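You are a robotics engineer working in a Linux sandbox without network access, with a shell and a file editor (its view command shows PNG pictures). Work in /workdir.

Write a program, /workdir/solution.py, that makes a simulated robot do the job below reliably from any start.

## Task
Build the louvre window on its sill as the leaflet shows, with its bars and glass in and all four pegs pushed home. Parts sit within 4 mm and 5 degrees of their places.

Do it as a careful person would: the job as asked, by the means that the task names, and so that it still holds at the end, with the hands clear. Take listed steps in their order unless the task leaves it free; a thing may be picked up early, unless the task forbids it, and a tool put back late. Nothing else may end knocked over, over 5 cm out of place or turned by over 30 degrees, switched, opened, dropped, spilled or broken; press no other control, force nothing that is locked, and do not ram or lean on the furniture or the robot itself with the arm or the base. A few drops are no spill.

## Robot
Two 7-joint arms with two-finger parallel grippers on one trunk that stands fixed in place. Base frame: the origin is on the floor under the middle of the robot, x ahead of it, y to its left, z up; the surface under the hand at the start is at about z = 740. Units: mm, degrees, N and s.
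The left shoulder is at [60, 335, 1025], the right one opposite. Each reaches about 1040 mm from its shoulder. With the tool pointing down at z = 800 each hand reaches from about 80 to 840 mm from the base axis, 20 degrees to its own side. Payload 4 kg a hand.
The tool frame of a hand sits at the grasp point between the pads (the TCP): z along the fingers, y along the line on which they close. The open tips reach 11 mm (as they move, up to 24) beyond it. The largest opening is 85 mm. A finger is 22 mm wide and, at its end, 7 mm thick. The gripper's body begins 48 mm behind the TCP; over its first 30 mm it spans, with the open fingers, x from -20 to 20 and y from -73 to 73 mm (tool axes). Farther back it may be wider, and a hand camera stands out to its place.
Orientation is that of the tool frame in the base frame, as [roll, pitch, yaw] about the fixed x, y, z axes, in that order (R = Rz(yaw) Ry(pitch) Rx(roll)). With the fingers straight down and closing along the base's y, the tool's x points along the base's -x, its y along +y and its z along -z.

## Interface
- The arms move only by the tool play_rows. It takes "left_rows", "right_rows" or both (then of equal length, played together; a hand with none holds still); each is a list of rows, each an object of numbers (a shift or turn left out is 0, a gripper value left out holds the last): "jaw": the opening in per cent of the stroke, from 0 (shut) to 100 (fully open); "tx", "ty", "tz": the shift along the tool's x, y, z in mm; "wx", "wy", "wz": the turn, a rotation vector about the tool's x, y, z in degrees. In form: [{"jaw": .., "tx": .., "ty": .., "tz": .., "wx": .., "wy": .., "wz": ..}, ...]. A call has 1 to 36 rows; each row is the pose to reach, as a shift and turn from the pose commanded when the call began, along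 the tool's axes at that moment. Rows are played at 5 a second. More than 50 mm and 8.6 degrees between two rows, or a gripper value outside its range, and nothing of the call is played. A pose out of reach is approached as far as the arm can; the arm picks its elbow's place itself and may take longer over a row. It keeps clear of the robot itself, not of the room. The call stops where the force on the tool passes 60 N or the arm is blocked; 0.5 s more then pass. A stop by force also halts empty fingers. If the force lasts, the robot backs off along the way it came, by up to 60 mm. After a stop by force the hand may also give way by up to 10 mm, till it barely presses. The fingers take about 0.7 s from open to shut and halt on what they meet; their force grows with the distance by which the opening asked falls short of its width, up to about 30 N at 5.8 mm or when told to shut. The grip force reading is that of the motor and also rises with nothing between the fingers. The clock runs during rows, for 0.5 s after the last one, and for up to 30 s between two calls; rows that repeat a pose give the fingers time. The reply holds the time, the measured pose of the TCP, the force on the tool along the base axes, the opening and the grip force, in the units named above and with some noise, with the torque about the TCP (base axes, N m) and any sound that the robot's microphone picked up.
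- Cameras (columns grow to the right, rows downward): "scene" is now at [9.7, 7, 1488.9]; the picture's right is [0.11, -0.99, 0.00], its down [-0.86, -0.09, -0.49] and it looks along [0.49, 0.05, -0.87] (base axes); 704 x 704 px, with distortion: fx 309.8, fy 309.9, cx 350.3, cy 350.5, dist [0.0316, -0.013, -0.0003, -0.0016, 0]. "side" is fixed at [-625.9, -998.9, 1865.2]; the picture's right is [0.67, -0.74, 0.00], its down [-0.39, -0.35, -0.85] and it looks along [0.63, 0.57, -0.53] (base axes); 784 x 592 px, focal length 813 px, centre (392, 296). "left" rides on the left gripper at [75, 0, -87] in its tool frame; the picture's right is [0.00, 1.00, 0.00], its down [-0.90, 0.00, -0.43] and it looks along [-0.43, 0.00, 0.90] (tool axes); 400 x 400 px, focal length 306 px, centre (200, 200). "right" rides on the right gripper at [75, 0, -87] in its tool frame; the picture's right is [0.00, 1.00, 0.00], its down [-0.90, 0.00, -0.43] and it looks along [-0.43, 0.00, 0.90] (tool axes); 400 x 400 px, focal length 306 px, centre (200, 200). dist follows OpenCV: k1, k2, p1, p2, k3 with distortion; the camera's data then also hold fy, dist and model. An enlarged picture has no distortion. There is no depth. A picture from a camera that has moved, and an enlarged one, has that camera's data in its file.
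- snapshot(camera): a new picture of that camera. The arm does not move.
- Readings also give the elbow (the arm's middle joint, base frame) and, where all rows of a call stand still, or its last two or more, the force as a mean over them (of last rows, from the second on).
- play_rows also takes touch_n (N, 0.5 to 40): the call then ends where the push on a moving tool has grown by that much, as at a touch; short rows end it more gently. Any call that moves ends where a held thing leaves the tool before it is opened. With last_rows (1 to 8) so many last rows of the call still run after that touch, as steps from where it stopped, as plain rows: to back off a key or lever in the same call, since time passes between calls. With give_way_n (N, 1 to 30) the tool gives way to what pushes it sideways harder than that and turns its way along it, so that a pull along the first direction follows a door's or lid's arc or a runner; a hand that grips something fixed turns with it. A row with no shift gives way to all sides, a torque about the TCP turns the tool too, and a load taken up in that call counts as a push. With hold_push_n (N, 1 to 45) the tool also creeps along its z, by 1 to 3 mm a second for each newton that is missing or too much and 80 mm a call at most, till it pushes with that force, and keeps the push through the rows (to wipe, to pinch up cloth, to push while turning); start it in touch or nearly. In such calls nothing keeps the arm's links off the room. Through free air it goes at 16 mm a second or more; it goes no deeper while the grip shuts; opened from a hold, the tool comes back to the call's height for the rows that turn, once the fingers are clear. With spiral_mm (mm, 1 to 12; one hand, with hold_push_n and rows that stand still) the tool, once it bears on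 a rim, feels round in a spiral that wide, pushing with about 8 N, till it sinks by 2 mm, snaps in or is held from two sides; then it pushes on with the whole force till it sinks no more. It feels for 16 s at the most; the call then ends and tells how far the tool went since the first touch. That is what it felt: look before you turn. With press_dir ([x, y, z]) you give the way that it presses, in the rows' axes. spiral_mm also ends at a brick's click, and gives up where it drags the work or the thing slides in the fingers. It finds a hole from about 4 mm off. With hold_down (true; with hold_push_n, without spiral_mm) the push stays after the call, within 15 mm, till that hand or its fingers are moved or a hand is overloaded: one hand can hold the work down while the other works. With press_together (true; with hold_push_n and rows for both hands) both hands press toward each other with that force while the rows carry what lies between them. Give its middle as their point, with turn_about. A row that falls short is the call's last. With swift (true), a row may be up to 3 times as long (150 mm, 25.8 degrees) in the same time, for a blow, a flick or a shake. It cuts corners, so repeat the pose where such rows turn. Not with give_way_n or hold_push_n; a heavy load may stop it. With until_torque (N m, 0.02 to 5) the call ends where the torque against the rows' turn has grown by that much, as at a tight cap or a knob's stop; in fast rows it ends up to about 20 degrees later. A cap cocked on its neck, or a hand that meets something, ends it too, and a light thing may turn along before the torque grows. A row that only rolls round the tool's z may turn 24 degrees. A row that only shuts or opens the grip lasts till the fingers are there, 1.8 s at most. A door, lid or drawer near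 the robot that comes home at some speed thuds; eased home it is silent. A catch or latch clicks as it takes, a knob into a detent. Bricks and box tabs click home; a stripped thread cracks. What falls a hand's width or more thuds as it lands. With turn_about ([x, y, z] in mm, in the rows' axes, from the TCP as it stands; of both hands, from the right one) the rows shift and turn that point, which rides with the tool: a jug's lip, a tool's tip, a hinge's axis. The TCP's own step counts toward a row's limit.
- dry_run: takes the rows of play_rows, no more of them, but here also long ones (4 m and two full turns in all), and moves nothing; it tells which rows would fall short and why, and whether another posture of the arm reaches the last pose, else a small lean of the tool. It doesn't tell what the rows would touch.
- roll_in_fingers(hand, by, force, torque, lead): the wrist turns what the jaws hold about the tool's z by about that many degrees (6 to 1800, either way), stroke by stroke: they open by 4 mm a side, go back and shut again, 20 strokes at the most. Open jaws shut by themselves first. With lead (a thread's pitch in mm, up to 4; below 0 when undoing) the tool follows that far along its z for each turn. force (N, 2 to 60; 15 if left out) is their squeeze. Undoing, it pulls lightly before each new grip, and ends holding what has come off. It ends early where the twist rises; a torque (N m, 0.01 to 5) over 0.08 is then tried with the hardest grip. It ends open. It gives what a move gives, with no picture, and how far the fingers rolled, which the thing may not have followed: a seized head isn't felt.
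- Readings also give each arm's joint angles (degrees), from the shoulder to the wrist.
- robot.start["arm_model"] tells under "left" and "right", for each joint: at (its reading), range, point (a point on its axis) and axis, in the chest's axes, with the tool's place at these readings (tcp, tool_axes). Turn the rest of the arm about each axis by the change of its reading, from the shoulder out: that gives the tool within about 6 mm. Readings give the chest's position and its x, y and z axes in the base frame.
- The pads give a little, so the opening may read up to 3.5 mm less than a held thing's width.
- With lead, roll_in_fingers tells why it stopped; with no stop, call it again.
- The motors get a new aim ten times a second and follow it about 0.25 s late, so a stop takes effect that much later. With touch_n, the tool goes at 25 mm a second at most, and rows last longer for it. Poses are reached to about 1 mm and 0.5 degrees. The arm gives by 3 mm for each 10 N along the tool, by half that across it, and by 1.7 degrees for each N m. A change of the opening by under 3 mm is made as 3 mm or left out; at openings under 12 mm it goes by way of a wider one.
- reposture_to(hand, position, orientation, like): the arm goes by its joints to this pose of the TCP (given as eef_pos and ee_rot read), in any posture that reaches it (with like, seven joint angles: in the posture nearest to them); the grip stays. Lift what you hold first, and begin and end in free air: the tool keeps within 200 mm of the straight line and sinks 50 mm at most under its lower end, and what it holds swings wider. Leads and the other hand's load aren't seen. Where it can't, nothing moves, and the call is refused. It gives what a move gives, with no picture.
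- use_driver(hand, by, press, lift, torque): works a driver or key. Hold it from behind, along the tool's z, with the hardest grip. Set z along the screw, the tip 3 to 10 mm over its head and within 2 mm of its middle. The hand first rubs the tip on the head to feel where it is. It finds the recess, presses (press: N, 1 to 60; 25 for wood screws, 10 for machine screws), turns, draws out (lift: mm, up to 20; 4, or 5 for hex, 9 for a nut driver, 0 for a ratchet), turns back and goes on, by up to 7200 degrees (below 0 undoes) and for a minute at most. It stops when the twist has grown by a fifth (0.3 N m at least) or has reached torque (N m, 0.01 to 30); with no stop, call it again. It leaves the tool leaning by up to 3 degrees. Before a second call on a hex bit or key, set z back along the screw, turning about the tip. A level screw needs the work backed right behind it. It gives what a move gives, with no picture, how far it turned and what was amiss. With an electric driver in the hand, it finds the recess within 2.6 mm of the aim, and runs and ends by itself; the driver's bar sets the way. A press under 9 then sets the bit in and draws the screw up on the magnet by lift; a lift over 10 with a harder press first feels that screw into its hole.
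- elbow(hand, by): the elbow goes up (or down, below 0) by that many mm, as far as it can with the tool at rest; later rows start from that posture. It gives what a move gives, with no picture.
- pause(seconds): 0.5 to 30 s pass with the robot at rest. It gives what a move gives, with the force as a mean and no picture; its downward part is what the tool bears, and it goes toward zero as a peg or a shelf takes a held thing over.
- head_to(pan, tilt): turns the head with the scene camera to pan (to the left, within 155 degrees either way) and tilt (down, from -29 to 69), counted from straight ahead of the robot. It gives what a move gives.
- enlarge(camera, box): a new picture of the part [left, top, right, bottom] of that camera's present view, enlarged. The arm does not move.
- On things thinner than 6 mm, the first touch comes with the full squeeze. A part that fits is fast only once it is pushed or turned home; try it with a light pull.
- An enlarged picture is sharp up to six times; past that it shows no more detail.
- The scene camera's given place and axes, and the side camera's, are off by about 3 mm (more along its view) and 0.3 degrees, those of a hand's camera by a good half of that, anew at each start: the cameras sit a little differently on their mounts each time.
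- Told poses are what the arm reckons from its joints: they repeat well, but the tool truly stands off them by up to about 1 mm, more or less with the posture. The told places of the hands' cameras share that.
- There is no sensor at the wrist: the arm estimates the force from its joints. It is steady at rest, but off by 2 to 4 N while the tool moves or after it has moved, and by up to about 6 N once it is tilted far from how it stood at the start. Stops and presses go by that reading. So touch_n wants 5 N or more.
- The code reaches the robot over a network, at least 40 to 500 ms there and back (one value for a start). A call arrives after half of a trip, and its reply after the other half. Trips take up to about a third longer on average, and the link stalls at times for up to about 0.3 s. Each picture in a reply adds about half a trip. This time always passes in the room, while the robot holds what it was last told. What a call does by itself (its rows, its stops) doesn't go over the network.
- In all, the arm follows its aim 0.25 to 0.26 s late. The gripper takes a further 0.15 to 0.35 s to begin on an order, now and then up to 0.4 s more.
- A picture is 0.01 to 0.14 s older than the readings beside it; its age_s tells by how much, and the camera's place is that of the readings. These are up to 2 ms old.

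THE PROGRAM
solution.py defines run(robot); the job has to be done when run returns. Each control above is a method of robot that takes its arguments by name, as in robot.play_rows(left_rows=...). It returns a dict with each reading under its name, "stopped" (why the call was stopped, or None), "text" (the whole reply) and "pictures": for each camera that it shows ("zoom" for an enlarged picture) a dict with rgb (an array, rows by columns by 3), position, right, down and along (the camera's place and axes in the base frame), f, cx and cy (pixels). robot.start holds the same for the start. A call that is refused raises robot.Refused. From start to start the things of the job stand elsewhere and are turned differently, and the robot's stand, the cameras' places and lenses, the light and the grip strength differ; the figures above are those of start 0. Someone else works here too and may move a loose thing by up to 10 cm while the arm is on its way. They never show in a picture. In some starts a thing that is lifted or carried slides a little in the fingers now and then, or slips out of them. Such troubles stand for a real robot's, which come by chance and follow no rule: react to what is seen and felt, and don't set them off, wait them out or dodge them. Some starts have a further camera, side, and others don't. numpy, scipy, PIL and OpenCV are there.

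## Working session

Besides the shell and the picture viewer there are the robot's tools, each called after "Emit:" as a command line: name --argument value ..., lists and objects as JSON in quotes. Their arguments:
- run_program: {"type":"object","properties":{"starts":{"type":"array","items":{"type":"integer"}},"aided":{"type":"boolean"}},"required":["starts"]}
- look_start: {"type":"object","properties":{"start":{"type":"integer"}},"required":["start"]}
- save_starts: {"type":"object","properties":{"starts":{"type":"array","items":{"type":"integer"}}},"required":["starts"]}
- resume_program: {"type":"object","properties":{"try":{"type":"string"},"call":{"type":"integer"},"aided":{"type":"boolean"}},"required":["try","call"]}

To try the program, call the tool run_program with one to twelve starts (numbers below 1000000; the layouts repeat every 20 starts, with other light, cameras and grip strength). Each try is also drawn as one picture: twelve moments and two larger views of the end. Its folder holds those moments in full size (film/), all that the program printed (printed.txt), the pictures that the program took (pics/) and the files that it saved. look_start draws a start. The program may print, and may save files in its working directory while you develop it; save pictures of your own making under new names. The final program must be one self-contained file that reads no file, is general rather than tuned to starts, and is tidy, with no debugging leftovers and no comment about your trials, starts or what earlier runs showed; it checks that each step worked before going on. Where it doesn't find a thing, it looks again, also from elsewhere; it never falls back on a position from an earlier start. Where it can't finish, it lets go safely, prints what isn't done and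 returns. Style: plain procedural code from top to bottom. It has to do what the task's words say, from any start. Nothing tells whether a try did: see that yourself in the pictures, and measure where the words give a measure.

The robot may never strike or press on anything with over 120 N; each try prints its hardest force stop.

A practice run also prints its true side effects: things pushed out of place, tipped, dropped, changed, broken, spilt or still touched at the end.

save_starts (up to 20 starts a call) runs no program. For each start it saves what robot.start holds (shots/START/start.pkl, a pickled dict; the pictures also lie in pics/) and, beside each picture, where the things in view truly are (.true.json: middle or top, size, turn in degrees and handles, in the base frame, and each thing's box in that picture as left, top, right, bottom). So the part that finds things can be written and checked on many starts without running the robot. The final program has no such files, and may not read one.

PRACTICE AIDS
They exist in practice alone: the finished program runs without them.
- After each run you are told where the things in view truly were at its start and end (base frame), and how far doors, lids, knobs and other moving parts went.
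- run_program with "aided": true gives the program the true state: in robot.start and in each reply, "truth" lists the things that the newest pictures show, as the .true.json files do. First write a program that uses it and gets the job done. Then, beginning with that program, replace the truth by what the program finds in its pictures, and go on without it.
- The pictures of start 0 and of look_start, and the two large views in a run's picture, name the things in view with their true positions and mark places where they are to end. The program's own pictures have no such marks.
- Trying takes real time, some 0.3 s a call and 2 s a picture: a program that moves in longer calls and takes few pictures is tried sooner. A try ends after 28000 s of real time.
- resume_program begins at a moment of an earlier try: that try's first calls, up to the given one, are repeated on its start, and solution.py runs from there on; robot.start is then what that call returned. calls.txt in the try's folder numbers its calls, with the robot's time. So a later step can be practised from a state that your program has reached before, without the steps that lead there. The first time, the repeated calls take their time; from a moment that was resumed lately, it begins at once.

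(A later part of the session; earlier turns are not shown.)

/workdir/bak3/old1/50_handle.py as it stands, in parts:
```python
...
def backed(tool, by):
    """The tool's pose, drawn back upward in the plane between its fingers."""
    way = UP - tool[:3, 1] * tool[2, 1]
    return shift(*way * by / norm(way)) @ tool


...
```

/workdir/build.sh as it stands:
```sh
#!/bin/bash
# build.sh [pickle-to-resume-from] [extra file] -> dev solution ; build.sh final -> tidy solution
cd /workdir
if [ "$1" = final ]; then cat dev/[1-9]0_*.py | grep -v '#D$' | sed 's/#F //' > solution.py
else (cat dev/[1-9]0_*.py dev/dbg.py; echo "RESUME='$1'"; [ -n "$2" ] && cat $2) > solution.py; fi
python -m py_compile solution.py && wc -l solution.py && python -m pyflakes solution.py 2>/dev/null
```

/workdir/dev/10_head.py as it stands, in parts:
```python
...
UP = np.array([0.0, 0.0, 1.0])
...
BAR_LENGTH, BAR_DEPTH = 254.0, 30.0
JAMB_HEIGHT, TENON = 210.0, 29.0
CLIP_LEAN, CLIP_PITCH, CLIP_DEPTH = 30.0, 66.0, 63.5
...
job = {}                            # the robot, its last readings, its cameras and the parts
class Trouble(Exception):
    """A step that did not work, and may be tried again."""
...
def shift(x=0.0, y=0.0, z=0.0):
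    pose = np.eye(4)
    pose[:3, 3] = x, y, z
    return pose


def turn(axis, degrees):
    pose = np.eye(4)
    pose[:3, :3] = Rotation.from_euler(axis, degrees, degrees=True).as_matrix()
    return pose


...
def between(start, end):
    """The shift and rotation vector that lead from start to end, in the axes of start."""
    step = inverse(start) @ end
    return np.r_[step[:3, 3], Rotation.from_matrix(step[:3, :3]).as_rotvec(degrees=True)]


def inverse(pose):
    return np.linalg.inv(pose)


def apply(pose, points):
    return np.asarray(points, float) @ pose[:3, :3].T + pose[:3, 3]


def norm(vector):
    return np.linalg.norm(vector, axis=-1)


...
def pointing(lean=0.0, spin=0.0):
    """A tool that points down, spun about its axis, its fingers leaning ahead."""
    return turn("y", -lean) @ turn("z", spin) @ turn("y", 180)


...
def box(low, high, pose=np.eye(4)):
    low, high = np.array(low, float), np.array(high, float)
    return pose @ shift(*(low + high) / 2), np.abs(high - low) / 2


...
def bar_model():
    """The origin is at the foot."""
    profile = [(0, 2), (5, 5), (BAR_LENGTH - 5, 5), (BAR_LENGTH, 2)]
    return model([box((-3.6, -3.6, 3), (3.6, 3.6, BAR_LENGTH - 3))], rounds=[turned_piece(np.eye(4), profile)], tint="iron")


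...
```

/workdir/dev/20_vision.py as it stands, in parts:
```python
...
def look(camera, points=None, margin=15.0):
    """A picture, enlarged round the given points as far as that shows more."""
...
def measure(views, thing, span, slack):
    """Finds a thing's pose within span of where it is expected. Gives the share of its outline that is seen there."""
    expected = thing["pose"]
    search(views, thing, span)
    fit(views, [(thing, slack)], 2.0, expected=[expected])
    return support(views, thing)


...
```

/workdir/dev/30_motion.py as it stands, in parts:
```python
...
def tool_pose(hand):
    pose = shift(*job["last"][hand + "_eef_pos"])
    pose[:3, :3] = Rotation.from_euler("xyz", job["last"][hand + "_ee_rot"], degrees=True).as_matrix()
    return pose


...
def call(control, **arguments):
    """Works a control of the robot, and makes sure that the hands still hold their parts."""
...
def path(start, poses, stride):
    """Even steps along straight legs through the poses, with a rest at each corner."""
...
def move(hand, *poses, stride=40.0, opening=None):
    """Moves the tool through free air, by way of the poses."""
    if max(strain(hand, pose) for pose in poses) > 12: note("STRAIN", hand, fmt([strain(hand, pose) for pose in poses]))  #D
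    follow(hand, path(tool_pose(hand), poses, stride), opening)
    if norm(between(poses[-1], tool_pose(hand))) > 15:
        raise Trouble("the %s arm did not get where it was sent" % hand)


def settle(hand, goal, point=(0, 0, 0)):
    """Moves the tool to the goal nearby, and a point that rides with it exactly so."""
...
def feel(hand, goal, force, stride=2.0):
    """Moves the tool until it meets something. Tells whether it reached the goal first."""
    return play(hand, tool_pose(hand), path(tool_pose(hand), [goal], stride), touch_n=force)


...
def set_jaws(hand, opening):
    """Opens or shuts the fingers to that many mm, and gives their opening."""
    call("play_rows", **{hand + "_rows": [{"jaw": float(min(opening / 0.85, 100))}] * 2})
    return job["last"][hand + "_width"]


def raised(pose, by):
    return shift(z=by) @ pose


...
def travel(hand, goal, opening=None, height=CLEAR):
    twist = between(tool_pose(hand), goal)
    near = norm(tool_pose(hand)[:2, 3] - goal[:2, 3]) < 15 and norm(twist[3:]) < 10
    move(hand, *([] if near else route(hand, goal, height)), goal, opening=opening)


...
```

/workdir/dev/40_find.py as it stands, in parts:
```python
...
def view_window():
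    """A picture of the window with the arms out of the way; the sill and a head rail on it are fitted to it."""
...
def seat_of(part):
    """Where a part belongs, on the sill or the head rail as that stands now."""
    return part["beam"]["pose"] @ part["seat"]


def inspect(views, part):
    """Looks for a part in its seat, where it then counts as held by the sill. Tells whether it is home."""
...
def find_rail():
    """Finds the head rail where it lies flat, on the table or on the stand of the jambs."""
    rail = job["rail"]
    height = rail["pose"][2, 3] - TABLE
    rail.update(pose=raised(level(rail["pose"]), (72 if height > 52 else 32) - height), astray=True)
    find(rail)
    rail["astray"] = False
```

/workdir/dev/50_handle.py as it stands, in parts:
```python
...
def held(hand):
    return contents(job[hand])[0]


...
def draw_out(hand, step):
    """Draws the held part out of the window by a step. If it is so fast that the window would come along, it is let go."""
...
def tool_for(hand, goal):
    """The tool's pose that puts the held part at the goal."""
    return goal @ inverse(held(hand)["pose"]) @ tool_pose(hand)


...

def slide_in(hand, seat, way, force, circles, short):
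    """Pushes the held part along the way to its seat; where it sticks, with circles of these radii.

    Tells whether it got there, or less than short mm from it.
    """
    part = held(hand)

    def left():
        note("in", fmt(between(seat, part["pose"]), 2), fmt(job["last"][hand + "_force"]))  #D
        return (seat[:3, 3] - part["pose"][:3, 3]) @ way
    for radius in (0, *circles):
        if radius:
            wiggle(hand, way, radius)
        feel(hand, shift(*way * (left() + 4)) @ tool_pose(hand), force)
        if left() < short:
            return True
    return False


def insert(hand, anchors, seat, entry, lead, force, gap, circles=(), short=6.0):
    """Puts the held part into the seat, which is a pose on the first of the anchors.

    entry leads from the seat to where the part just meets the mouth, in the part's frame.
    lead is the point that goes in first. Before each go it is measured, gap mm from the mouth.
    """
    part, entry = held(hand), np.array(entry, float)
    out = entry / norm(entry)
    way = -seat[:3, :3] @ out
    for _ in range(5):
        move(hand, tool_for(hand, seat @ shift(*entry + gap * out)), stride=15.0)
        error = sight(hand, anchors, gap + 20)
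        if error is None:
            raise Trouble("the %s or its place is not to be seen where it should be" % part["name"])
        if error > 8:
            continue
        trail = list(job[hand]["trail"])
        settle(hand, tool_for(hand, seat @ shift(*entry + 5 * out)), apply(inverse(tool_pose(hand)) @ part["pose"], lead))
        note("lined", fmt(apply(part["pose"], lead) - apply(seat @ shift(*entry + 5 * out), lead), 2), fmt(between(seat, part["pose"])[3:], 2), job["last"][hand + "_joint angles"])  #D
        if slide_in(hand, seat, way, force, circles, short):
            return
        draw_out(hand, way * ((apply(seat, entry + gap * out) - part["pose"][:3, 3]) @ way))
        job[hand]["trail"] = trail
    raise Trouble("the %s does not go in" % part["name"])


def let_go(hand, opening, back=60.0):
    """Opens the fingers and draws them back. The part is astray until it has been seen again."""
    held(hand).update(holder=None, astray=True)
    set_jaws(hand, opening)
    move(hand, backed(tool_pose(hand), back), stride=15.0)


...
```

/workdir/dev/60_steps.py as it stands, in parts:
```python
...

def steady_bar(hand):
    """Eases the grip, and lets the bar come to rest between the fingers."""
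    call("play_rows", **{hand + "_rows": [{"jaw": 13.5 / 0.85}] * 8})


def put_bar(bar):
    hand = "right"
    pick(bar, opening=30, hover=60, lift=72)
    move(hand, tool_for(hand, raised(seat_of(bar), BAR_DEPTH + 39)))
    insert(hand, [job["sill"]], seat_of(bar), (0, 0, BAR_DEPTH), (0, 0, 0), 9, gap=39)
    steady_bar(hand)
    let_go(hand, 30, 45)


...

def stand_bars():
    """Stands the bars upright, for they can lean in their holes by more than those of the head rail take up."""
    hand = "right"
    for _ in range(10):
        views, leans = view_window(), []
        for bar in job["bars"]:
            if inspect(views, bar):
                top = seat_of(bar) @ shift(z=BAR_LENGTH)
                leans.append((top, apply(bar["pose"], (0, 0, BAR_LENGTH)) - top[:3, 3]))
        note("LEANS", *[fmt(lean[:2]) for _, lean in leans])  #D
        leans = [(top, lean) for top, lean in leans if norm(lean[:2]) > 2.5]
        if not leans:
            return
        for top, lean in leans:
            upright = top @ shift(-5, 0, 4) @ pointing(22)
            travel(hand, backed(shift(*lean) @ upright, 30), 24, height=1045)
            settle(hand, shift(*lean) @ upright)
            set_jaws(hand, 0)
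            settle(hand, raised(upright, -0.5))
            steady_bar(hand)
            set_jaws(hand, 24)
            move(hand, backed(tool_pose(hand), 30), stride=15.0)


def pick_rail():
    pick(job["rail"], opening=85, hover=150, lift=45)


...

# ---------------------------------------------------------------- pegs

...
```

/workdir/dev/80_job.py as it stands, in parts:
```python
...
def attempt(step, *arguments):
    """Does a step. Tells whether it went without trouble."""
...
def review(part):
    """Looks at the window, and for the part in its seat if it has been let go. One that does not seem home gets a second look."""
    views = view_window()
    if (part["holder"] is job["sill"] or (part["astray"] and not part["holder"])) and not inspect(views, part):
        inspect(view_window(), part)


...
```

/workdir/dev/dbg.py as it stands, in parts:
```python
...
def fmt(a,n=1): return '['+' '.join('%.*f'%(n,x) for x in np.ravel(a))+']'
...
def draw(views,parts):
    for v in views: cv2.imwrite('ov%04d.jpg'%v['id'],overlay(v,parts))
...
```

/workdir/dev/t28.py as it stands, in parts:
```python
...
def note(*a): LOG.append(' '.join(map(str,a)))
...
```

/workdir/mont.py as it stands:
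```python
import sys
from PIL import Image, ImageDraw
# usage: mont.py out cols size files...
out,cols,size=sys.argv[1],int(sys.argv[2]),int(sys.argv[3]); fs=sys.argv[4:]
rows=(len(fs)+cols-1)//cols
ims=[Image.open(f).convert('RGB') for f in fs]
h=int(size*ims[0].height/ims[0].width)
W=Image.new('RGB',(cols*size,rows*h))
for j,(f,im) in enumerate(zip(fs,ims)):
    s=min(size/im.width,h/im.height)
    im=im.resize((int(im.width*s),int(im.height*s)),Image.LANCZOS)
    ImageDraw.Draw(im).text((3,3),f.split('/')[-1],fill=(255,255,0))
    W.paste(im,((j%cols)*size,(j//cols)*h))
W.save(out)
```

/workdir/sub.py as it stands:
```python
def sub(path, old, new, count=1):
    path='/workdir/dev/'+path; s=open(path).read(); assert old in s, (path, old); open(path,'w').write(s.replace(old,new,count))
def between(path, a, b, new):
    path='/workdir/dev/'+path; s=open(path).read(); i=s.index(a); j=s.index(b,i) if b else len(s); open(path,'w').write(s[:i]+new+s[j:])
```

```bash
cd /workdir; python - <<'EOF'
import sys; sys.path.insert(0,'/workdir')
from sub import *
sub('10_head.py','JAMB_HEIGHT, TENON','BAR_SWAY = 6.0                      # how far the top of a bar can lean, for the play in its hole\nJAMB_HEIGHT, TENON')
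between('50_handle.py','def slide_in','def insert','''def slide_in(hand, seat, way, force, short):
    """Pushes the held part along the way to its seat. Tells whether it got there, or less than short mm from it."""
    def left():
        note("in", fmt(between(seat, held(hand)["pose"]), 2), fmt(job["last"][hand + "_force"]))  #D
        return (seat - held(hand)["pose"])[:3, 3] @ way
    feel(hand, shift(*way * (left() + 4)) @ tool_pose(hand), force)
    return left() < short


''')
sub('50_handle.py','force, gap, circles=(), short=6.0','force, gap, short=6.0')
sub('50_handle.py','slide_in(hand, seat, way, force, circles, short)','slide_in(hand, seat, way, force, short)')
between('60_steps.py','def steady_bar','def put_bar','''def lean_back(bar):
    """Leans a bar that the right hand has in its hole away from the robot, where it stays. Upright, it would not."""
    foot = job["sill"]["pose"] @ shift(*bar["seat"][:3, 3])
    goal = foot @ turn("y", np.degrees(BAR_SWAY / BAR_LENGTH)) @ inverse(foot) @ seat_of(bar)
    step = (goal - bar["pose"])[:2] @ (0, 0, BAR_LENGTH, 1)
    settle("right", shift(*step) @ tool_pose("right"))
    call("play_rows", right_rows=[{"jaw": 13.5 / 0.85}] * 4)


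''')
sub('60_steps.py','''    steady_bar(hand)
    let_go(hand, 30, 45)''','''    lean_back(bar)
    let_go(hand, 30, 45)''')
between('60_steps.py','def stand_bars','def pick_rail','''def gather_bars():
    """Makes the bars all lean alike, so that the holes of the head rail can meet them. Gives how far their tops are off."""
    hand = "right"
    for _ in range(8):
        views = view_window()
        if not all([inspect(views, bar) for bar in job["bars"]]):
            continue
        leans = np.array([(inverse(job["sill"]["pose"]) @ bar["pose"] - bar["seat"])[:2] @ (0, 0, BAR_LENGTH, 1) for bar in job["bars"]])
        note("LEANS", *map(fmt, leans))  #D
        middle = (leans.min(0) + leans.max(0)) / 2
        if norm(leans - middle).max() < 2:
            return middle
        for bar, lean in zip(job["bars"], leans):
            if norm(lean - (BAR_SWAY + 0.5, 0)) > 1.5:
                grip = shift(*(bar["pose"] - seat_of(bar))[:3] @ (0, 0, BAR_LENGTH, 1)) @ seat_of(bar) @ shift(-5, 0, BAR_LENGTH + 4) @ pointing(22)
                travel(hand, backed(grip, 30), 24, height=1045)
                settle(hand, grip)
                set_jaws(hand, 0)
                lean_back(bar)
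                set_jaws(hand, 24)
                move(hand, backed(tool_pose(hand), 30), stride=15.0)
    raise Trouble("the bars do not stand in line")


''')
between('60_steps.py','    stand_bars()','# ---------------------------------------------------------------- pegs','''    lean = gather_bars()
    find_rail()
    pick_rail()
    seat = seat_of(rail)
    travel(hand, tool_for(hand, raised(seat, TENON + 25)), height=1100)
    insert(hand, [sill, *job["jambs"]], raised(seat, 22), (0, 0, TENON - 22), (0, 0, -32), 8, gap=25, short=0)
    # The jambs have as much play as the bars, so the rail can go to meet those while it is on the tenons.
    over_bars = seat @ shift(*0.85 * lean)
    settle(hand, tool_for(hand, raised(over_bars, 18)))
    if not slide_in(hand, over_bars, -UP, 8, short=4):
        draw_out(hand, 45 * UP)
        raise Trouble("the head rail rests on a bar")
    move(hand, shift(*(seat - over_bars)[:2, 3], 1) @ tool_pose(hand), stride=2.0)
    slide_in(hand, seat, -UP, 8, short=4)
    let_go(hand, 85, 40)


''')
EOF
grep -n "trail" dev/*0_*.py
```

```text
dev/20_vision.py:32:            job[camera].update(pose=tool, model=model([]), trail=[], on_tool=inverse(tool) @ told_pose(picture))
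dev/30_motion.py:66:        job[hand]["trail"] += steps[:misses.argmin() + 1]
dev/50_handle.py:15:    job[hand].update(width=width, trail=[tool_pose(hand)])
dev/50_handle.py:53:            job[hand]["trail"] = [tool_pose(hand)]
dev/50_handle.py:132:        trail = list(job[hand]["trail"])
dev/50_handle.py:138:        job[hand]["trail"] = trail
dev/50_handle.py:151:    trail = job[hand]["trail"][::-1]
dev/50_handle.py:152:    follow(hand, [step for pose, after in zip([tool_pose(hand)] + trail, trail) for step in path(pose, [after], 45.0)[:-1]] + trail[-1:])
dev/50_handle.py:153:    job[hand]["trail"] = [tool_pose(hand)]
dev/60_steps.py:171:    job[hand]["trail"] = [tool_pose(hand)]
dev/70_recover.py:312:    job[hand]["trail"] = [tool_pose(hand)]
dev/70_recover.py:352:        job[hand]["trail"] = [tool_pose(hand)]
```

```bash
cd /workdir; python - <<'EOF'
import sys; sys.path.insert(0,'/workdir')
from sub import *
sub('50_handle.py','''< 15:
            return
''','''< 15:
            job[hand]["trail"] = [pose for pose in job[hand]["trail"] if norm((pose - start)[:3, 3]) > norm(step)] + [tool_pose(hand)]
            return
''')
sub('50_handle.py','''        trail = list(job[hand]["trail"])
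''','')
sub('50_handle.py','''        job[hand]["trail"] = trail
''','')
sub('60_steps.py','''        views = view_window()
        if not all([inspect(views, bar) for bar in job["bars"]]):
            continue
        leans = np.array([(inverse(job["sill"]["pose"]) @ bar["pose"] - bar["seat"])[:2] @ (0, 0, BAR_LENGTH, 1) for bar in job["bars"]])
''','''        views = view_window()
        for bar in job["bars"]:
            inspect(views, bar)
        leans = np.array([(inverse(job["sill"]["pose"]) @ bar["pose"] - bar["seat"])[:2] @ BAR_TOP for bar in job["bars"]])
''')
sub('60_steps.py','(0, 0, BAR_LENGTH, 1)','BAR_TOP',5)
sub('10_head.py','BAR_SWAY =','BAR_TOP = np.array([0.0, 0.0, BAR_LENGTH, 1.0])\nBAR_SWAY =')
EOF
cat > dev/hook1.py <<'EOF'
def dev_hook():
    rail=job['rail']
    for trial in range(6):
        if not attempt(put_rail,rail): attempt(withdraw)
        review(rail); print(trial,rail['home'])
def build(): pass
EOF
./build.sh /workdir/runs/045_start55/job_head_rail1_0.pkl dev/hook1.py
```

```text
1896 solution.py
```

Emit:
resume_program --try "045_start55" --call 398

```text
start 55: the program ran to its end; ended at 1462 s after 306 calls; force stops 0; side effects: vent head is still touched; picture: runs/048_start55/film.png
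truly, at the start (base frame, mm): window sill middle [559.0, 60.0, 760.0], turned -98.0 degrees; left jamb middle [445.0, 321.0, 885.0], turned -96.0 degrees; right jamb middle [566.0, 321.0, 885.0], turned -96.0 degrees; burglar bar middle [396.0, -219.0, 875.0], turned -91.0 degrees; burglar bar middle [439.0, -214.0, 875.0], turned -91.0 degrees; burglar bar middle [480.0, -219.0, 875.0], turned -91.0 degrees; burglar bar middle [523.0, -215.0, 875.0], turned -91.0 degrees; burglar bar middle [564.0, -220.0, 875.0], turned -91.0 degrees; glass blade middle [571.0, 499.0, 788.0], turned -3.0 degrees; glass blade middle [569.0, 463.0, 788.0], turned -3.0 degrees; glass blade middle [567.0, 427.0, 788.0], turned -3.0 degrees; head rail middle [396.0, 74.0, 756.0], turned -82.0 degrees; frame peg middle [620.0, -301.0, 763.0], turned -95.0 degrees; frame peg middle [617.0, -333.0, 763.0], turned -95.0 degrees; frame peg middle [614.0, -365.0, 763.0], turned -95.0 degrees; frame peg middle [611.0, -397.0, 763.0], turned -95.0 degrees
truly, at the end (base frame, mm): window sill middle [561.0, 60.0, 760.0], turned -98.0 degrees; left jamb middle [546.0, 195.0, 885.0], turned -98.0 degrees; right jamb middle [511.0, -67.0, 885.0], turned -98.0 degrees; burglar bar middle [563.0, 148.0, 877.0], turned -82.0 degrees; burglar bar middle [557.0, 104.0, 877.0], turned -84.0 degrees; burglar bar middle [551.0, 60.0, 877.0], turned -84.0 degrees; burglar bar middle [545.0, 17.0, 877.0], turned -87.0 degrees; burglar bar middle [537.0, -26.0, 877.0], turned -87.0 degrees; glass blade middle [516.0, 67.0, 951.0], turned -98.0 degrees; glass blade middle [516.0, 67.0, 885.0], turned -98.0 degrees; glass blade middle [516.0, 66.0, 819.0], turned -98.0 degrees; head rail middle [509.0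, 323.0, 837.0], turned -180.0 degrees; frame peg middle [620.0, -302.0, 763.0], turned -95.0 degrees; frame peg middle [617.0, -334.0, 763.0], turned -95.0 degrees; frame peg middle [498.0, -71.0, 765.0], turned -97.0 degrees; frame peg middle [535.0, 203.0, 765.0], turned -98.0 degrees
0 True
1 True
2 True
Trouble: the head rail rests on a bar.
3 True
Trouble: the head rail rests on a bar.
4 True
Trouble: the head rail rests on a bar.
5 True
Not in place: peg, peg.
```

```bash
cd /workdir; grep -v 'inspect bar\| spot ' runs/048_start55/log.txt | grep -v '^left\|^right\|^chest\|^head' | cut -c1-150 | head -130
```

```text
1 LEANS [5.7 3.3] [5.3 -4.4] [5.9 0.6] [0.4 0.4] [0.3 0.3]
35 LEANS [5.6 -0.0] [5.9 -1.3] [5.9 0.5] [6.5 -0.4] [6.9 0.6]
41 grip head rail [-1.1 0.5 0.2] [-26.3, 54.6, -49.4, 90.1, 39.0, 67.7, 146.3]
47 sight [46, 47] [0.2 0.5 2.6 0.3 0.2 0.2] held [0.98] [1.00 0.98] anchors [0.00 0.86 0.00 0.71 0.00 0.86] ['[0.0 -0.0 0.0]', '[-0.6 0.1 0.6]']
49 lined [0.42 0.22 0.30] [-0.09 -0.32 0.13] [2.5, 34.3, -39.1, 66.3, 10.4, 80.1, 60.9]
49 in [0.21 0.33 12.30 -0.09 -0.32 0.13] [-0.6 3.0 -5.0]
50 in [0.26 -0.07 -4.10 -0.09 -0.32 0.13] [-1.7 2.2 -3.7]
52 in [0.55 -0.01 18.21 -0.19 0.26 0.10] [-3.9 3.7 -4.4]
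53    > play_rows ('l', '[534.0 63.7 1020.2]', '[-3.6 2.8 -2.1]', 58.1) stopped in row 13 (left hand): TOUCH
54 in [-0.32 -0.14 1.31 -0.09 0.65 0.12] [-3.5 2.8 -2.2]
55 in [0.78 0.10 2.51 -0.09 0.36 0.18] [1.6 2.0 -4.8]
56    > play_rows ('l', '[529.7 64.5 1019.7]', '[0.4 3.3 -3.4]', 58.1) stopped in row 5 (left hand): TOUCH
57 in [0.60 -0.23 0.80 -0.09 -0.03 0.06] [0.3 3.7 -3.8]
61 inspect head rail 61 [1.4 -0.1 -0.4 -0.1 0.0 -0.0] [1.00] 0.76
67 grip head rail [-1.1 1.0 0.5] [3.4, 35.2, -36.2, 71.0, 9.3, 74.4, 62.2]
71    > play_rows ('l', '[505.8 321.2 806.0]', '[-0.5 0.9 -3.3]', 58.1) stopped in row 10 (left hand): TOUCH
78 LEANS [0.0 0.1] [0.1 0.7] [0.0 0.1] [0.1 0.1] [0.0 0.3]
84 grip head rail [-1.7 1.2 0.0] [-24.9, 53.1, -46.1, 90.5, 36.6, 66.0, 147.9]
90 sight [89, 90] [-1.7 0.4 6.4 -0.0 0.1 -0.1] held [0.99] [1.00 0.98] anchors [0.00 0.84 0.00 0.77 0.00 0.87] ['[0.0 0.0 0.0]', '[-0.5 0.2 0.7]']
92 lined [-0.31 0.19 0.13] [0.03 -0.34 0.00] [4.8, 33.1, -34.9, 65.9, 7.8, 80.4, 62.6]
92 in [-0.53 0.13 12.13 0.03 -0.34 0.00] [-0.7 2.6 -5.4]
93 in [-0.13 0.18 -4.37 0.03 -0.24 -0.02] [-1.8 1.9 -3.2]
94 in [-0.18 -0.15 18.13 -0.07 0.25 0.08] [-1.8 1.7 -4.0]
95    > play_rows ('l', '[528.4 64.0 1023.2]', '[-0.8 2.3 -2.3]', 58.1) stopped in row 13 (left hand): TOUCH
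96 in [-0.38 -0.08 0.53 0.03 -0.05 0.04] [-1.1 2.4 -2.8]
97 in [-0.25 0.27 0.93 0.03 -0.05 0.04] [-1.2 2.1 -4.3]
98 in [-0.05 0.29 0.53 -0.07 -0.05 0.04] [-1.6 2.9 3.0]
102 inspect head rail 102 [0.5 -0.1 -0.4 -0.1 0.0 -0.0] [0.99] 0.76
108 grip head rail [-0.2 1.1 -0.3] [5.1, 33.9, -31.9, 71.8, 6.3, 73.5, 64.7]
112    > play_rows ('l', '[504.8 320.6 806.6]', '[-1.8 1.4 -1.8]', 58.1) stopped in row 9 (left hand): TOUCH
119 LEANS [0.1 0.1] [-0.0 0.7] [0.0 0.2] [0.0 0.1] [0.1 0.3]
125 grip head rail [0.2 1.4 0.5] [-22.6, 51.0, -41.1, 91.1, 32.4, 63.7, 151.3]
131 sight [130, 131] [-1.3 0.2 6.3 -0.0 0.2 0.1] held [0.99] [1.00 0.99] anchors [0.00 0.86 0.00 0.77 0.00 0.87] ['[0.0 0.0 0.0]', '[-0.4 0.2 0.5]']
134 lined [-0.54 -0.45 0.60] [-0.16 -0.20 -0.06] [6.7, 32.4, -30.8, 65.9, 5.2, 80.3, 64.4]
134 in [-0.59 -0.43 12.60 -0.16 -0.20 -0.06] [-0.5 2.2 -3.0]
135 in [0.04 0.17 -3.90 0.14 -0.10 0.02] [-1.6 1.2 -3.5]
136 in [0.01 -0.15 18.30 0.24 -0.10 0.02] [-1.7 1.2 -3.8]
137    > play_rows ('l', '[528.8 63.8 1022.8]', '[-0.9 0.7 -2.1]', 58.1) stopped in row 13 (left hand): TOUCH
138 in [0.01 -0.16 0.20 0.04 -0.01 -0.00] [-1.3 0.9 -2.8]
139 in [0.04 0.17 0.50 0.04 -0.01 -0.00] [-1.2 0.7 -4.3]
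140 in [0.24 0.19 0.20 0.04 -0.01 -0.00] [-2.0 1.4 3.5]
144 inspect head rail 144 [0.5 -0.2 -0.4 -0.0 0.0 -0.1] [0.98] 0.76
150 grip head rail [0.6 1.2 0.6] [8.1, 33.3, -26.8, 71.4, 3.4, 73.7, 66.3]
154    > play_rows ('l', '[506.4 320.3 805.5]', '[0.0 1.3 -2.6]', 58.1) stopped in row 10 (left hand): TOUCH
161 LEANS [0.0 0.1] [0.0 0.6] [0.0 0.2] [0.0 0.1] [7.3 0.8]
199 LEANS [5.7 -0.3] [5.7 0.0] [6.0 -1.2] [6.6 -0.9] [7.2 0.8]
205 grip head rail [-1.0 1.2 1.2] [-20.7, 49.8, -37.5, 90.8, 29.7, 62.6, 154.0]
211 sight [210, 211] [-0.1 0.4 -0.1 -0.1 0.1 0.1] held [0.98] [0.99 0.98] anchors [0.00 0.85 0.00 0.77 0.00 0.88] ['[0.0 0.0 -0.0]', '[-0.5 0.2 0.6]']
214 lined [0.12 -0.32 0.08] [-0.11 0.16 0.40] [8.2, 32.2, -27.6, 66.6, 3.6, 79.6, 65.4]
214 in [0.24 -0.24 12.08 -0.11 0.16 0.40] [-0.4 2.1 -3.8]
215 in [0.52 -0.01 -3.62 -0.01 0.25 0.28] [-0.7 0.7 -3.9]
218 in [0.33 0.03 17.58 -0.01 0.45 0.04] [-2.7 1.0 -5.2]
219    > play_rows ('l', '[534.0 63.7 1025.9]', '[-3.6 2.3 -1.3]', 58.1) stopped in row 7 (left hand): TOUCH
220 in [-0.62 0.22 9.58 -0.11 0.25 0.18] [-3.3 1.9 -2.6]
221 TROUBLE the head rail rests on a bar
221 time_s: 1294.2
221 ==== SAVE trouble221 call 221
228    > play_rows ('l', '[508.0 323.5 806.5]', '[-0.6 0.8 -1.4]', 58.1) stopped in row 10 (left hand): TOUCH
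235 LEANS [5.7 -0.3] [5.8 0.1] [6.0 -1.1] [6.5 -0.9] [7.1 0.8]
241 grip head rail [-1.3 2.1 0.1] [-21.2, 50.2, -37.9, 90.4, 29.9, 63.0, 153.6]
247 sight [246, 247] [-1.0 0.2 3.2 0.1 0.1 -0.0] held [0.99] [1.00 0.98] anchors [0.00 0.87 0.00 0.74 0.00 0.88] ['[-0.0 -0.0 -0.0]', '[-0.6 0.1 0.3]'
250 lined [0.05 -0.67 0.75] [-0.01 -0.48 0.02] [7.9, 31.9, -28.2, 66.6, 3.8, 79.4, 65.4]
250 in [-0.13 -0.65 12.75 -0.01 -0.48 0.02] [-1.8 3.2 -4.7]
251 in [-0.53 0.10 -4.05 -0.01 -0.38 0.00] [-0.3 1.6 -4.1]
253    > play_rows ('l', '[534.6 62.5 1037.0]', '[-4.2 1.6 -5.4]', 58.1) 
253 in [0.52 -0.00 17.86 -0.11 0.21 -0.02] [-4.2 1.6 -5.4]
254    > play_rows ('l', '[534.2 62.9 1028.6]', '[-3.2 2.7 -1.9]', 58.1) stopped in row 8 (left hand): TOUCH
255 in [0.69 0.25 9.55 -0.61 0.30 -0.04] [-3.0 2.7 -2.6]
256 TROUBLE the head rail rests on a bar
256 time_s: 1363.2
256 ==== SAVE trouble256 call 256
263    > play_rows ('l', '[505.9 323.0 809.2]', '[-1.2 1.3 -4.1]', 58.1) stopped in row 10 (left hand): TOUCH
270 LEANS [5.7 -0.3] [5.8 -3.8] [6.0 -1.1] [6.5 -0.9] [7.1 0.8]
281 LEANS [5.7 -0.3] [5.9 -1.1] [6.0 -1.1] [6.6 -0.9] [7.2 0.8]
287 grip head rail [1.0 0.6 -0.7] [-21.5, 50.0, -38.2, 90.9, 30.1, 62.7, 153.1]
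293 sight [292, 293] [-0.0 0.6 -0.4 0.1 0.0 -0.0] held [0.98] [1.00 0.98] anchors [0.00 0.86 0.00 0.78 0.00 0.89] ['[0.0 0.0 -0.0]', '[-0.7 0.2 0.8]']
296 lined [-0.38 -0.82 1.06] [0.28 0.12 0.34] [8.2, 32.4, -28.2, 66.3, 4.2, 79.8, 64.7]
296 in [-0.20 -1.02 13.06 0.28 0.12 0.34] [-0.4 0.7 -4.1]
297 in [-0.48 -0.55 -4.54 0.28 0.02 0.26] [0.4 2.4 -4.1]
298 in [-0.37 0.07 17.76 -0.12 0.02 0.06] [-2.4 3.5 -5.1]
299    > play_rows ('l', '[534.0 63.1 1025.5]', '[-2.8 3.6 -2.9]', 58.1) stopped in row 7 (left hand): TOUCH
300 in [0.10 -0.26 11.46 -0.22 0.22 0.02] [-3.3 3.4 -3.3]
301 TROUBLE the head rail rests on a bar
301 time_s: 1454.0
301 ==== SAVE trouble301 call 301
```

```bash
cd /workdir; python - <<'EOF'
import sys; sys.path.insert(0,'/workdir')
from sub import *
sub('60_steps.py','''def gather_bars():''','''def bar_leans():
    """How far the top of each bar is off its hole, as seen from the head and, across that, from the right hand."""
    sill, views = job["sill"], view_window()
    for y in (-150, -60):
        travel("right", shift(*apply(sill["pose"], (-50, y, 315))) @ turn("z", 45) @ pointing(15), opening=85)
        views.append(look("right"))
    for bar in job["bars"]:
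        inspect(views, bar)
    draw(views, job["bars"] + [sill])  #D
    return np.array([(inverse(sill["pose"]) @ bar["pose"] - bar["seat"])[:2] @ BAR_TOP for bar in job["bars"]])


def gather_bars():''')
between('60_steps.py','''        views = view_window()
        for bar in job["bars"]:
            inspect''','        note("LEANS"','''        leans = bar_leans()
''')
EOF
sed -i 's/range(6)/range(4)/; s/review(rail); print(trial,rail\[.home.\])/review(rail); print(trial,rail["home"]); rail["home"]=False/' dev/hook1.py
sed -i 's/norm(leans - middle).max() < 2:/norm(leans - middle).max() < 2:/' dev/60_steps.py
cat >> dev/hook1.py <<'EOF'
_bl=bar_leans
EOF
./build.sh /workdir/runs/045_start55/job_head_rail1_0.pkl dev/hook1.py
```

```text
1906 solution.py
```

Emit:
resume_program --try "045_start55" --call 398

```text
start 55: the program ran to its end; ended at 1267 s after 200 calls; force stops 0; side effects: none; picture: runs/049_start55/film.png
truly, at the start (base frame, mm): window sill middle [559.0, 60.0, 760.0], turned -98.0 degrees; left jamb middle [445.0, 321.0, 885.0], turned -96.0 degrees; right jamb middle [566.0, 321.0, 885.0], turned -96.0 degrees; burglar bar middle [396.0, -219.0, 875.0], turned -91.0 degrees; burglar bar middle [439.0, -214.0, 875.0], turned -91.0 degrees; burglar bar middle [480.0, -219.0, 875.0], turned -91.0 degrees; burglar bar middle [523.0, -215.0, 875.0], turned -91.0 degrees; burglar bar middle [564.0, -220.0, 875.0], turned -91.0 degrees; glass blade middle [571.0, 499.0, 788.0], turned -3.0 degrees; glass blade middle [569.0, 463.0, 788.0], turned -3.0 degrees; glass blade middle [567.0, 427.0, 788.0], turned -3.0 degrees; head rail middle [396.0, 74.0, 756.0], turned -82.0 degrees; frame peg middle [620.0,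 -301.0, 763.0], turned -95.0 degrees; frame peg middle [617.0, -333.0, 763.0], turned -95.0 degrees; frame peg middle [614.0, -365.0, 763.0], turned -95.0 degrees; frame peg middle [611.0, -397.0, 763.0], turned -95.0 degrees
truly, at the end (base frame, mm): window sill middle [561.0, 60.0, 760.0], turned -98.0 degrees; left jamb middle [546.0, 196.0, 885.0], turned -98.0 degrees; right jamb middle [511.0, -67.0, 885.0], turned -98.0 degrees; burglar bar middle [560.0, 149.0, 877.0], turned -82.0 degrees; burglar bar middle [554.0, 106.0, 877.0], turned -84.0 degrees; burglar bar middle [548.0, 61.0, 877.0], turned -84.0 degrees; burglar bar middle [542.0, 18.0, 877.0], turned -87.0 degrees; burglar bar middle [537.0, -26.0, 877.0], turned -87.0 degrees; glass blade middle [516.0, 66.0, 951.0], turned -98.0 degrees; glass blade middle [516.0, 66.0, 885.0], turned -98.0 degrees; glass blade middle [516.0, 66.0, 819.0], turned -98.0 degrees; head rail middle [504.0, 329.0, 796.0], turned 179.0 degrees; frame peg middle [620.0, -302.0, 763.0], turned -95.0 degrees; frame peg middle [617.0, -334.0, 763.0], turned -95.0 degrees; frame peg middle [498.0, -71.0, 765.0], turned -97.0 degrees; frame peg middle [535.0, 203.0, 765.0], turned -98.0 degrees
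0 True
1 True
2 True
Trouble: the head rail slipped out of the fingers.
3 False
Not in place: head rail, peg, peg.
```

```bash
cd /workdir; grep 'LEANS\|TROUBLE\|SHORT\|STRAIN\|inspect head' runs/049_start55/log.txt | cut -c1-150 | head -130; grep 'inspect bar' runs/049_start55/log.txt | head -10;  cd runs/049_start55; python ../../mont.py /tmp/a.png 3 600 $(ls ov* | head -3)
```

```text
5 LEANS [5.5 3.2] [5.2 -4.5] [6.1 0.5] [0.5 0.5] [0.2 0.4]
43 LEANS [5.4 -1.0] [5.6 0.4] [6.2 0.6] [6.1 0.8] [5.8 -0.6]
70 inspect head rail 70 [0.1 0.2 -0.4 -0.0 -0.0 0.0] [1.00] 0.75
91 LEANS [0.0 -0.2] [-0.2 0.6] [-0.0 0.1] [0.1 0.1] [-0.2 0.3]
116 inspect head rail 116 [0.8 -0.1 -0.3 -0.1 0.0 0.2] [1.00] 0.75
137 LEANS [0.1 0.4] [-0.1 0.6] [0.2 0.1] [0.1 0.1] [-0.4 0.3]
162 inspect head rail 162 [0.7 -0.1 -0.3 -0.1 -0.0 0.3] [1.00] 0.75
183 LEANS [-0.5 0.2] [-0.1 0.7] [0.2 0.1] [0.1 0.1] [-0.1 0.3]
194 TROUBLE the head rail slipped out of the fingers
199 inspect head rail 199 [-1.4 -1.0 -10.9 1.6 0.1 -0.2] [0.43 0.44] 0.09
200 inspect head rail 200 [-0.9 1.0 -12.0 2.2 -0.3 -0.6] [0.43 0.44] 0.11
5 inspect bar 1 [0.0 -0.0 -0.0 -0.3 1.4 0.0] [0.61] True
5 inspect bar 1 [0.0 0.0 -0.0 1.3 0.9 0.0] [0.74] True
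5 inspect bar 1 [0.0 -0.0 -0.1 0.2 1.4 0.0] [0.68] True
5 inspect bar 1 [0.0 0.0 -0.1 -0.1 0.1 0.0] [0.69] True
5 inspect bar 1 [-0.0 0.0 0.0 -0.1 0.1 -0.0] [0.73] True
43 inspect bar 39 [0.0 -0.0 0.0 0.6 1.1 0.0] [0.62] True
43 inspect bar 39 [0.0 0.0 0.0 0.2 1.2 -0.0] [0.72] True
43 inspect bar 39 [0.0 -0.0 -0.1 0.2 1.4 0.0] [0.66] True
43 inspect bar 39 [0.0 -0.0 0.1 0.1 1.4 0.0] [0.71] True
43 inspect bar 39 [0.0 -0.0 0.1 0.4 1.3 -0.0] [0.71] True
```

View /tmp/a.png

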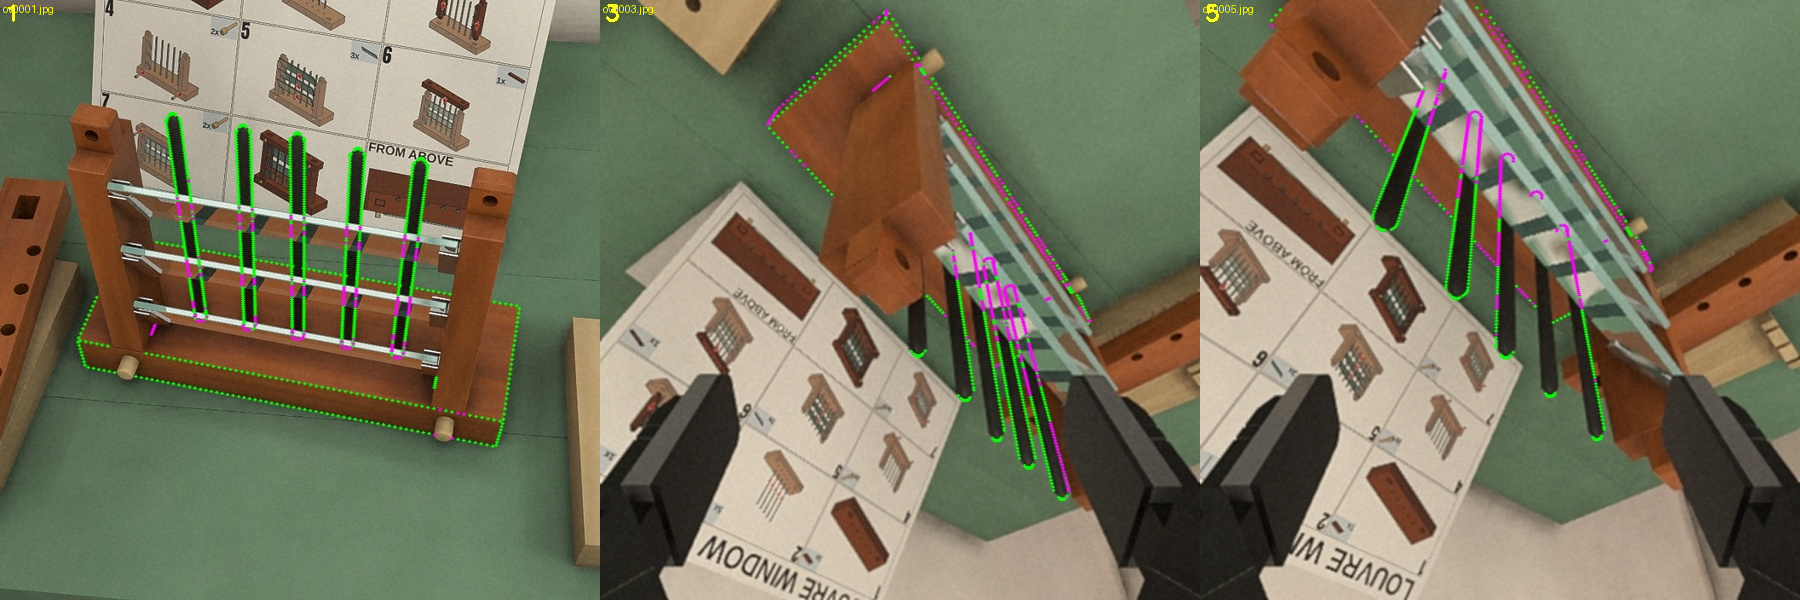

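```bash
cd /workdir; python - <<'EOF'
import sys; sys.path.insert(0,'/workdir')
from sub import *
sub('60_steps.py','''        inspect(views, bar)
''','''        bar["pose"] = seat_of(bar)
        measure(views, bar, (0, 0, 0, 1.8, 1.8, 0), (0.3, 0.3, 0.3, 1.2, 1.2, 0))
''')
sub('10_head.py','box((-3.6, -3.6, 3), (3.6, 3.6, BAR_LENGTH - 3))','box((-3.5, -3.5, 3), (3.5, 3.5, BAR_LENGTH - 3))')
EOF
cat > sm.sh <<'EOF'
#!/bin/bash
# sm.sh run: short summary of each start of a run
for d in /workdir/runs/$1*; do echo "== $(basename $d)"; grep -E "^[0-9]+ +(LEANS|DROP|TROUBLE|GAVE|WIDTH|SHORT|STRAIN|DRY|> .*(limit|blocked|heard))|inspect (peg|glass|head|jamb)" $d/log.txt | cut -c1-${2:-130} | grep -v "${3:-@@@}"; done
EOF
chmod +x sm.sh; ./build.sh
```

```text
1900 solution.py
```

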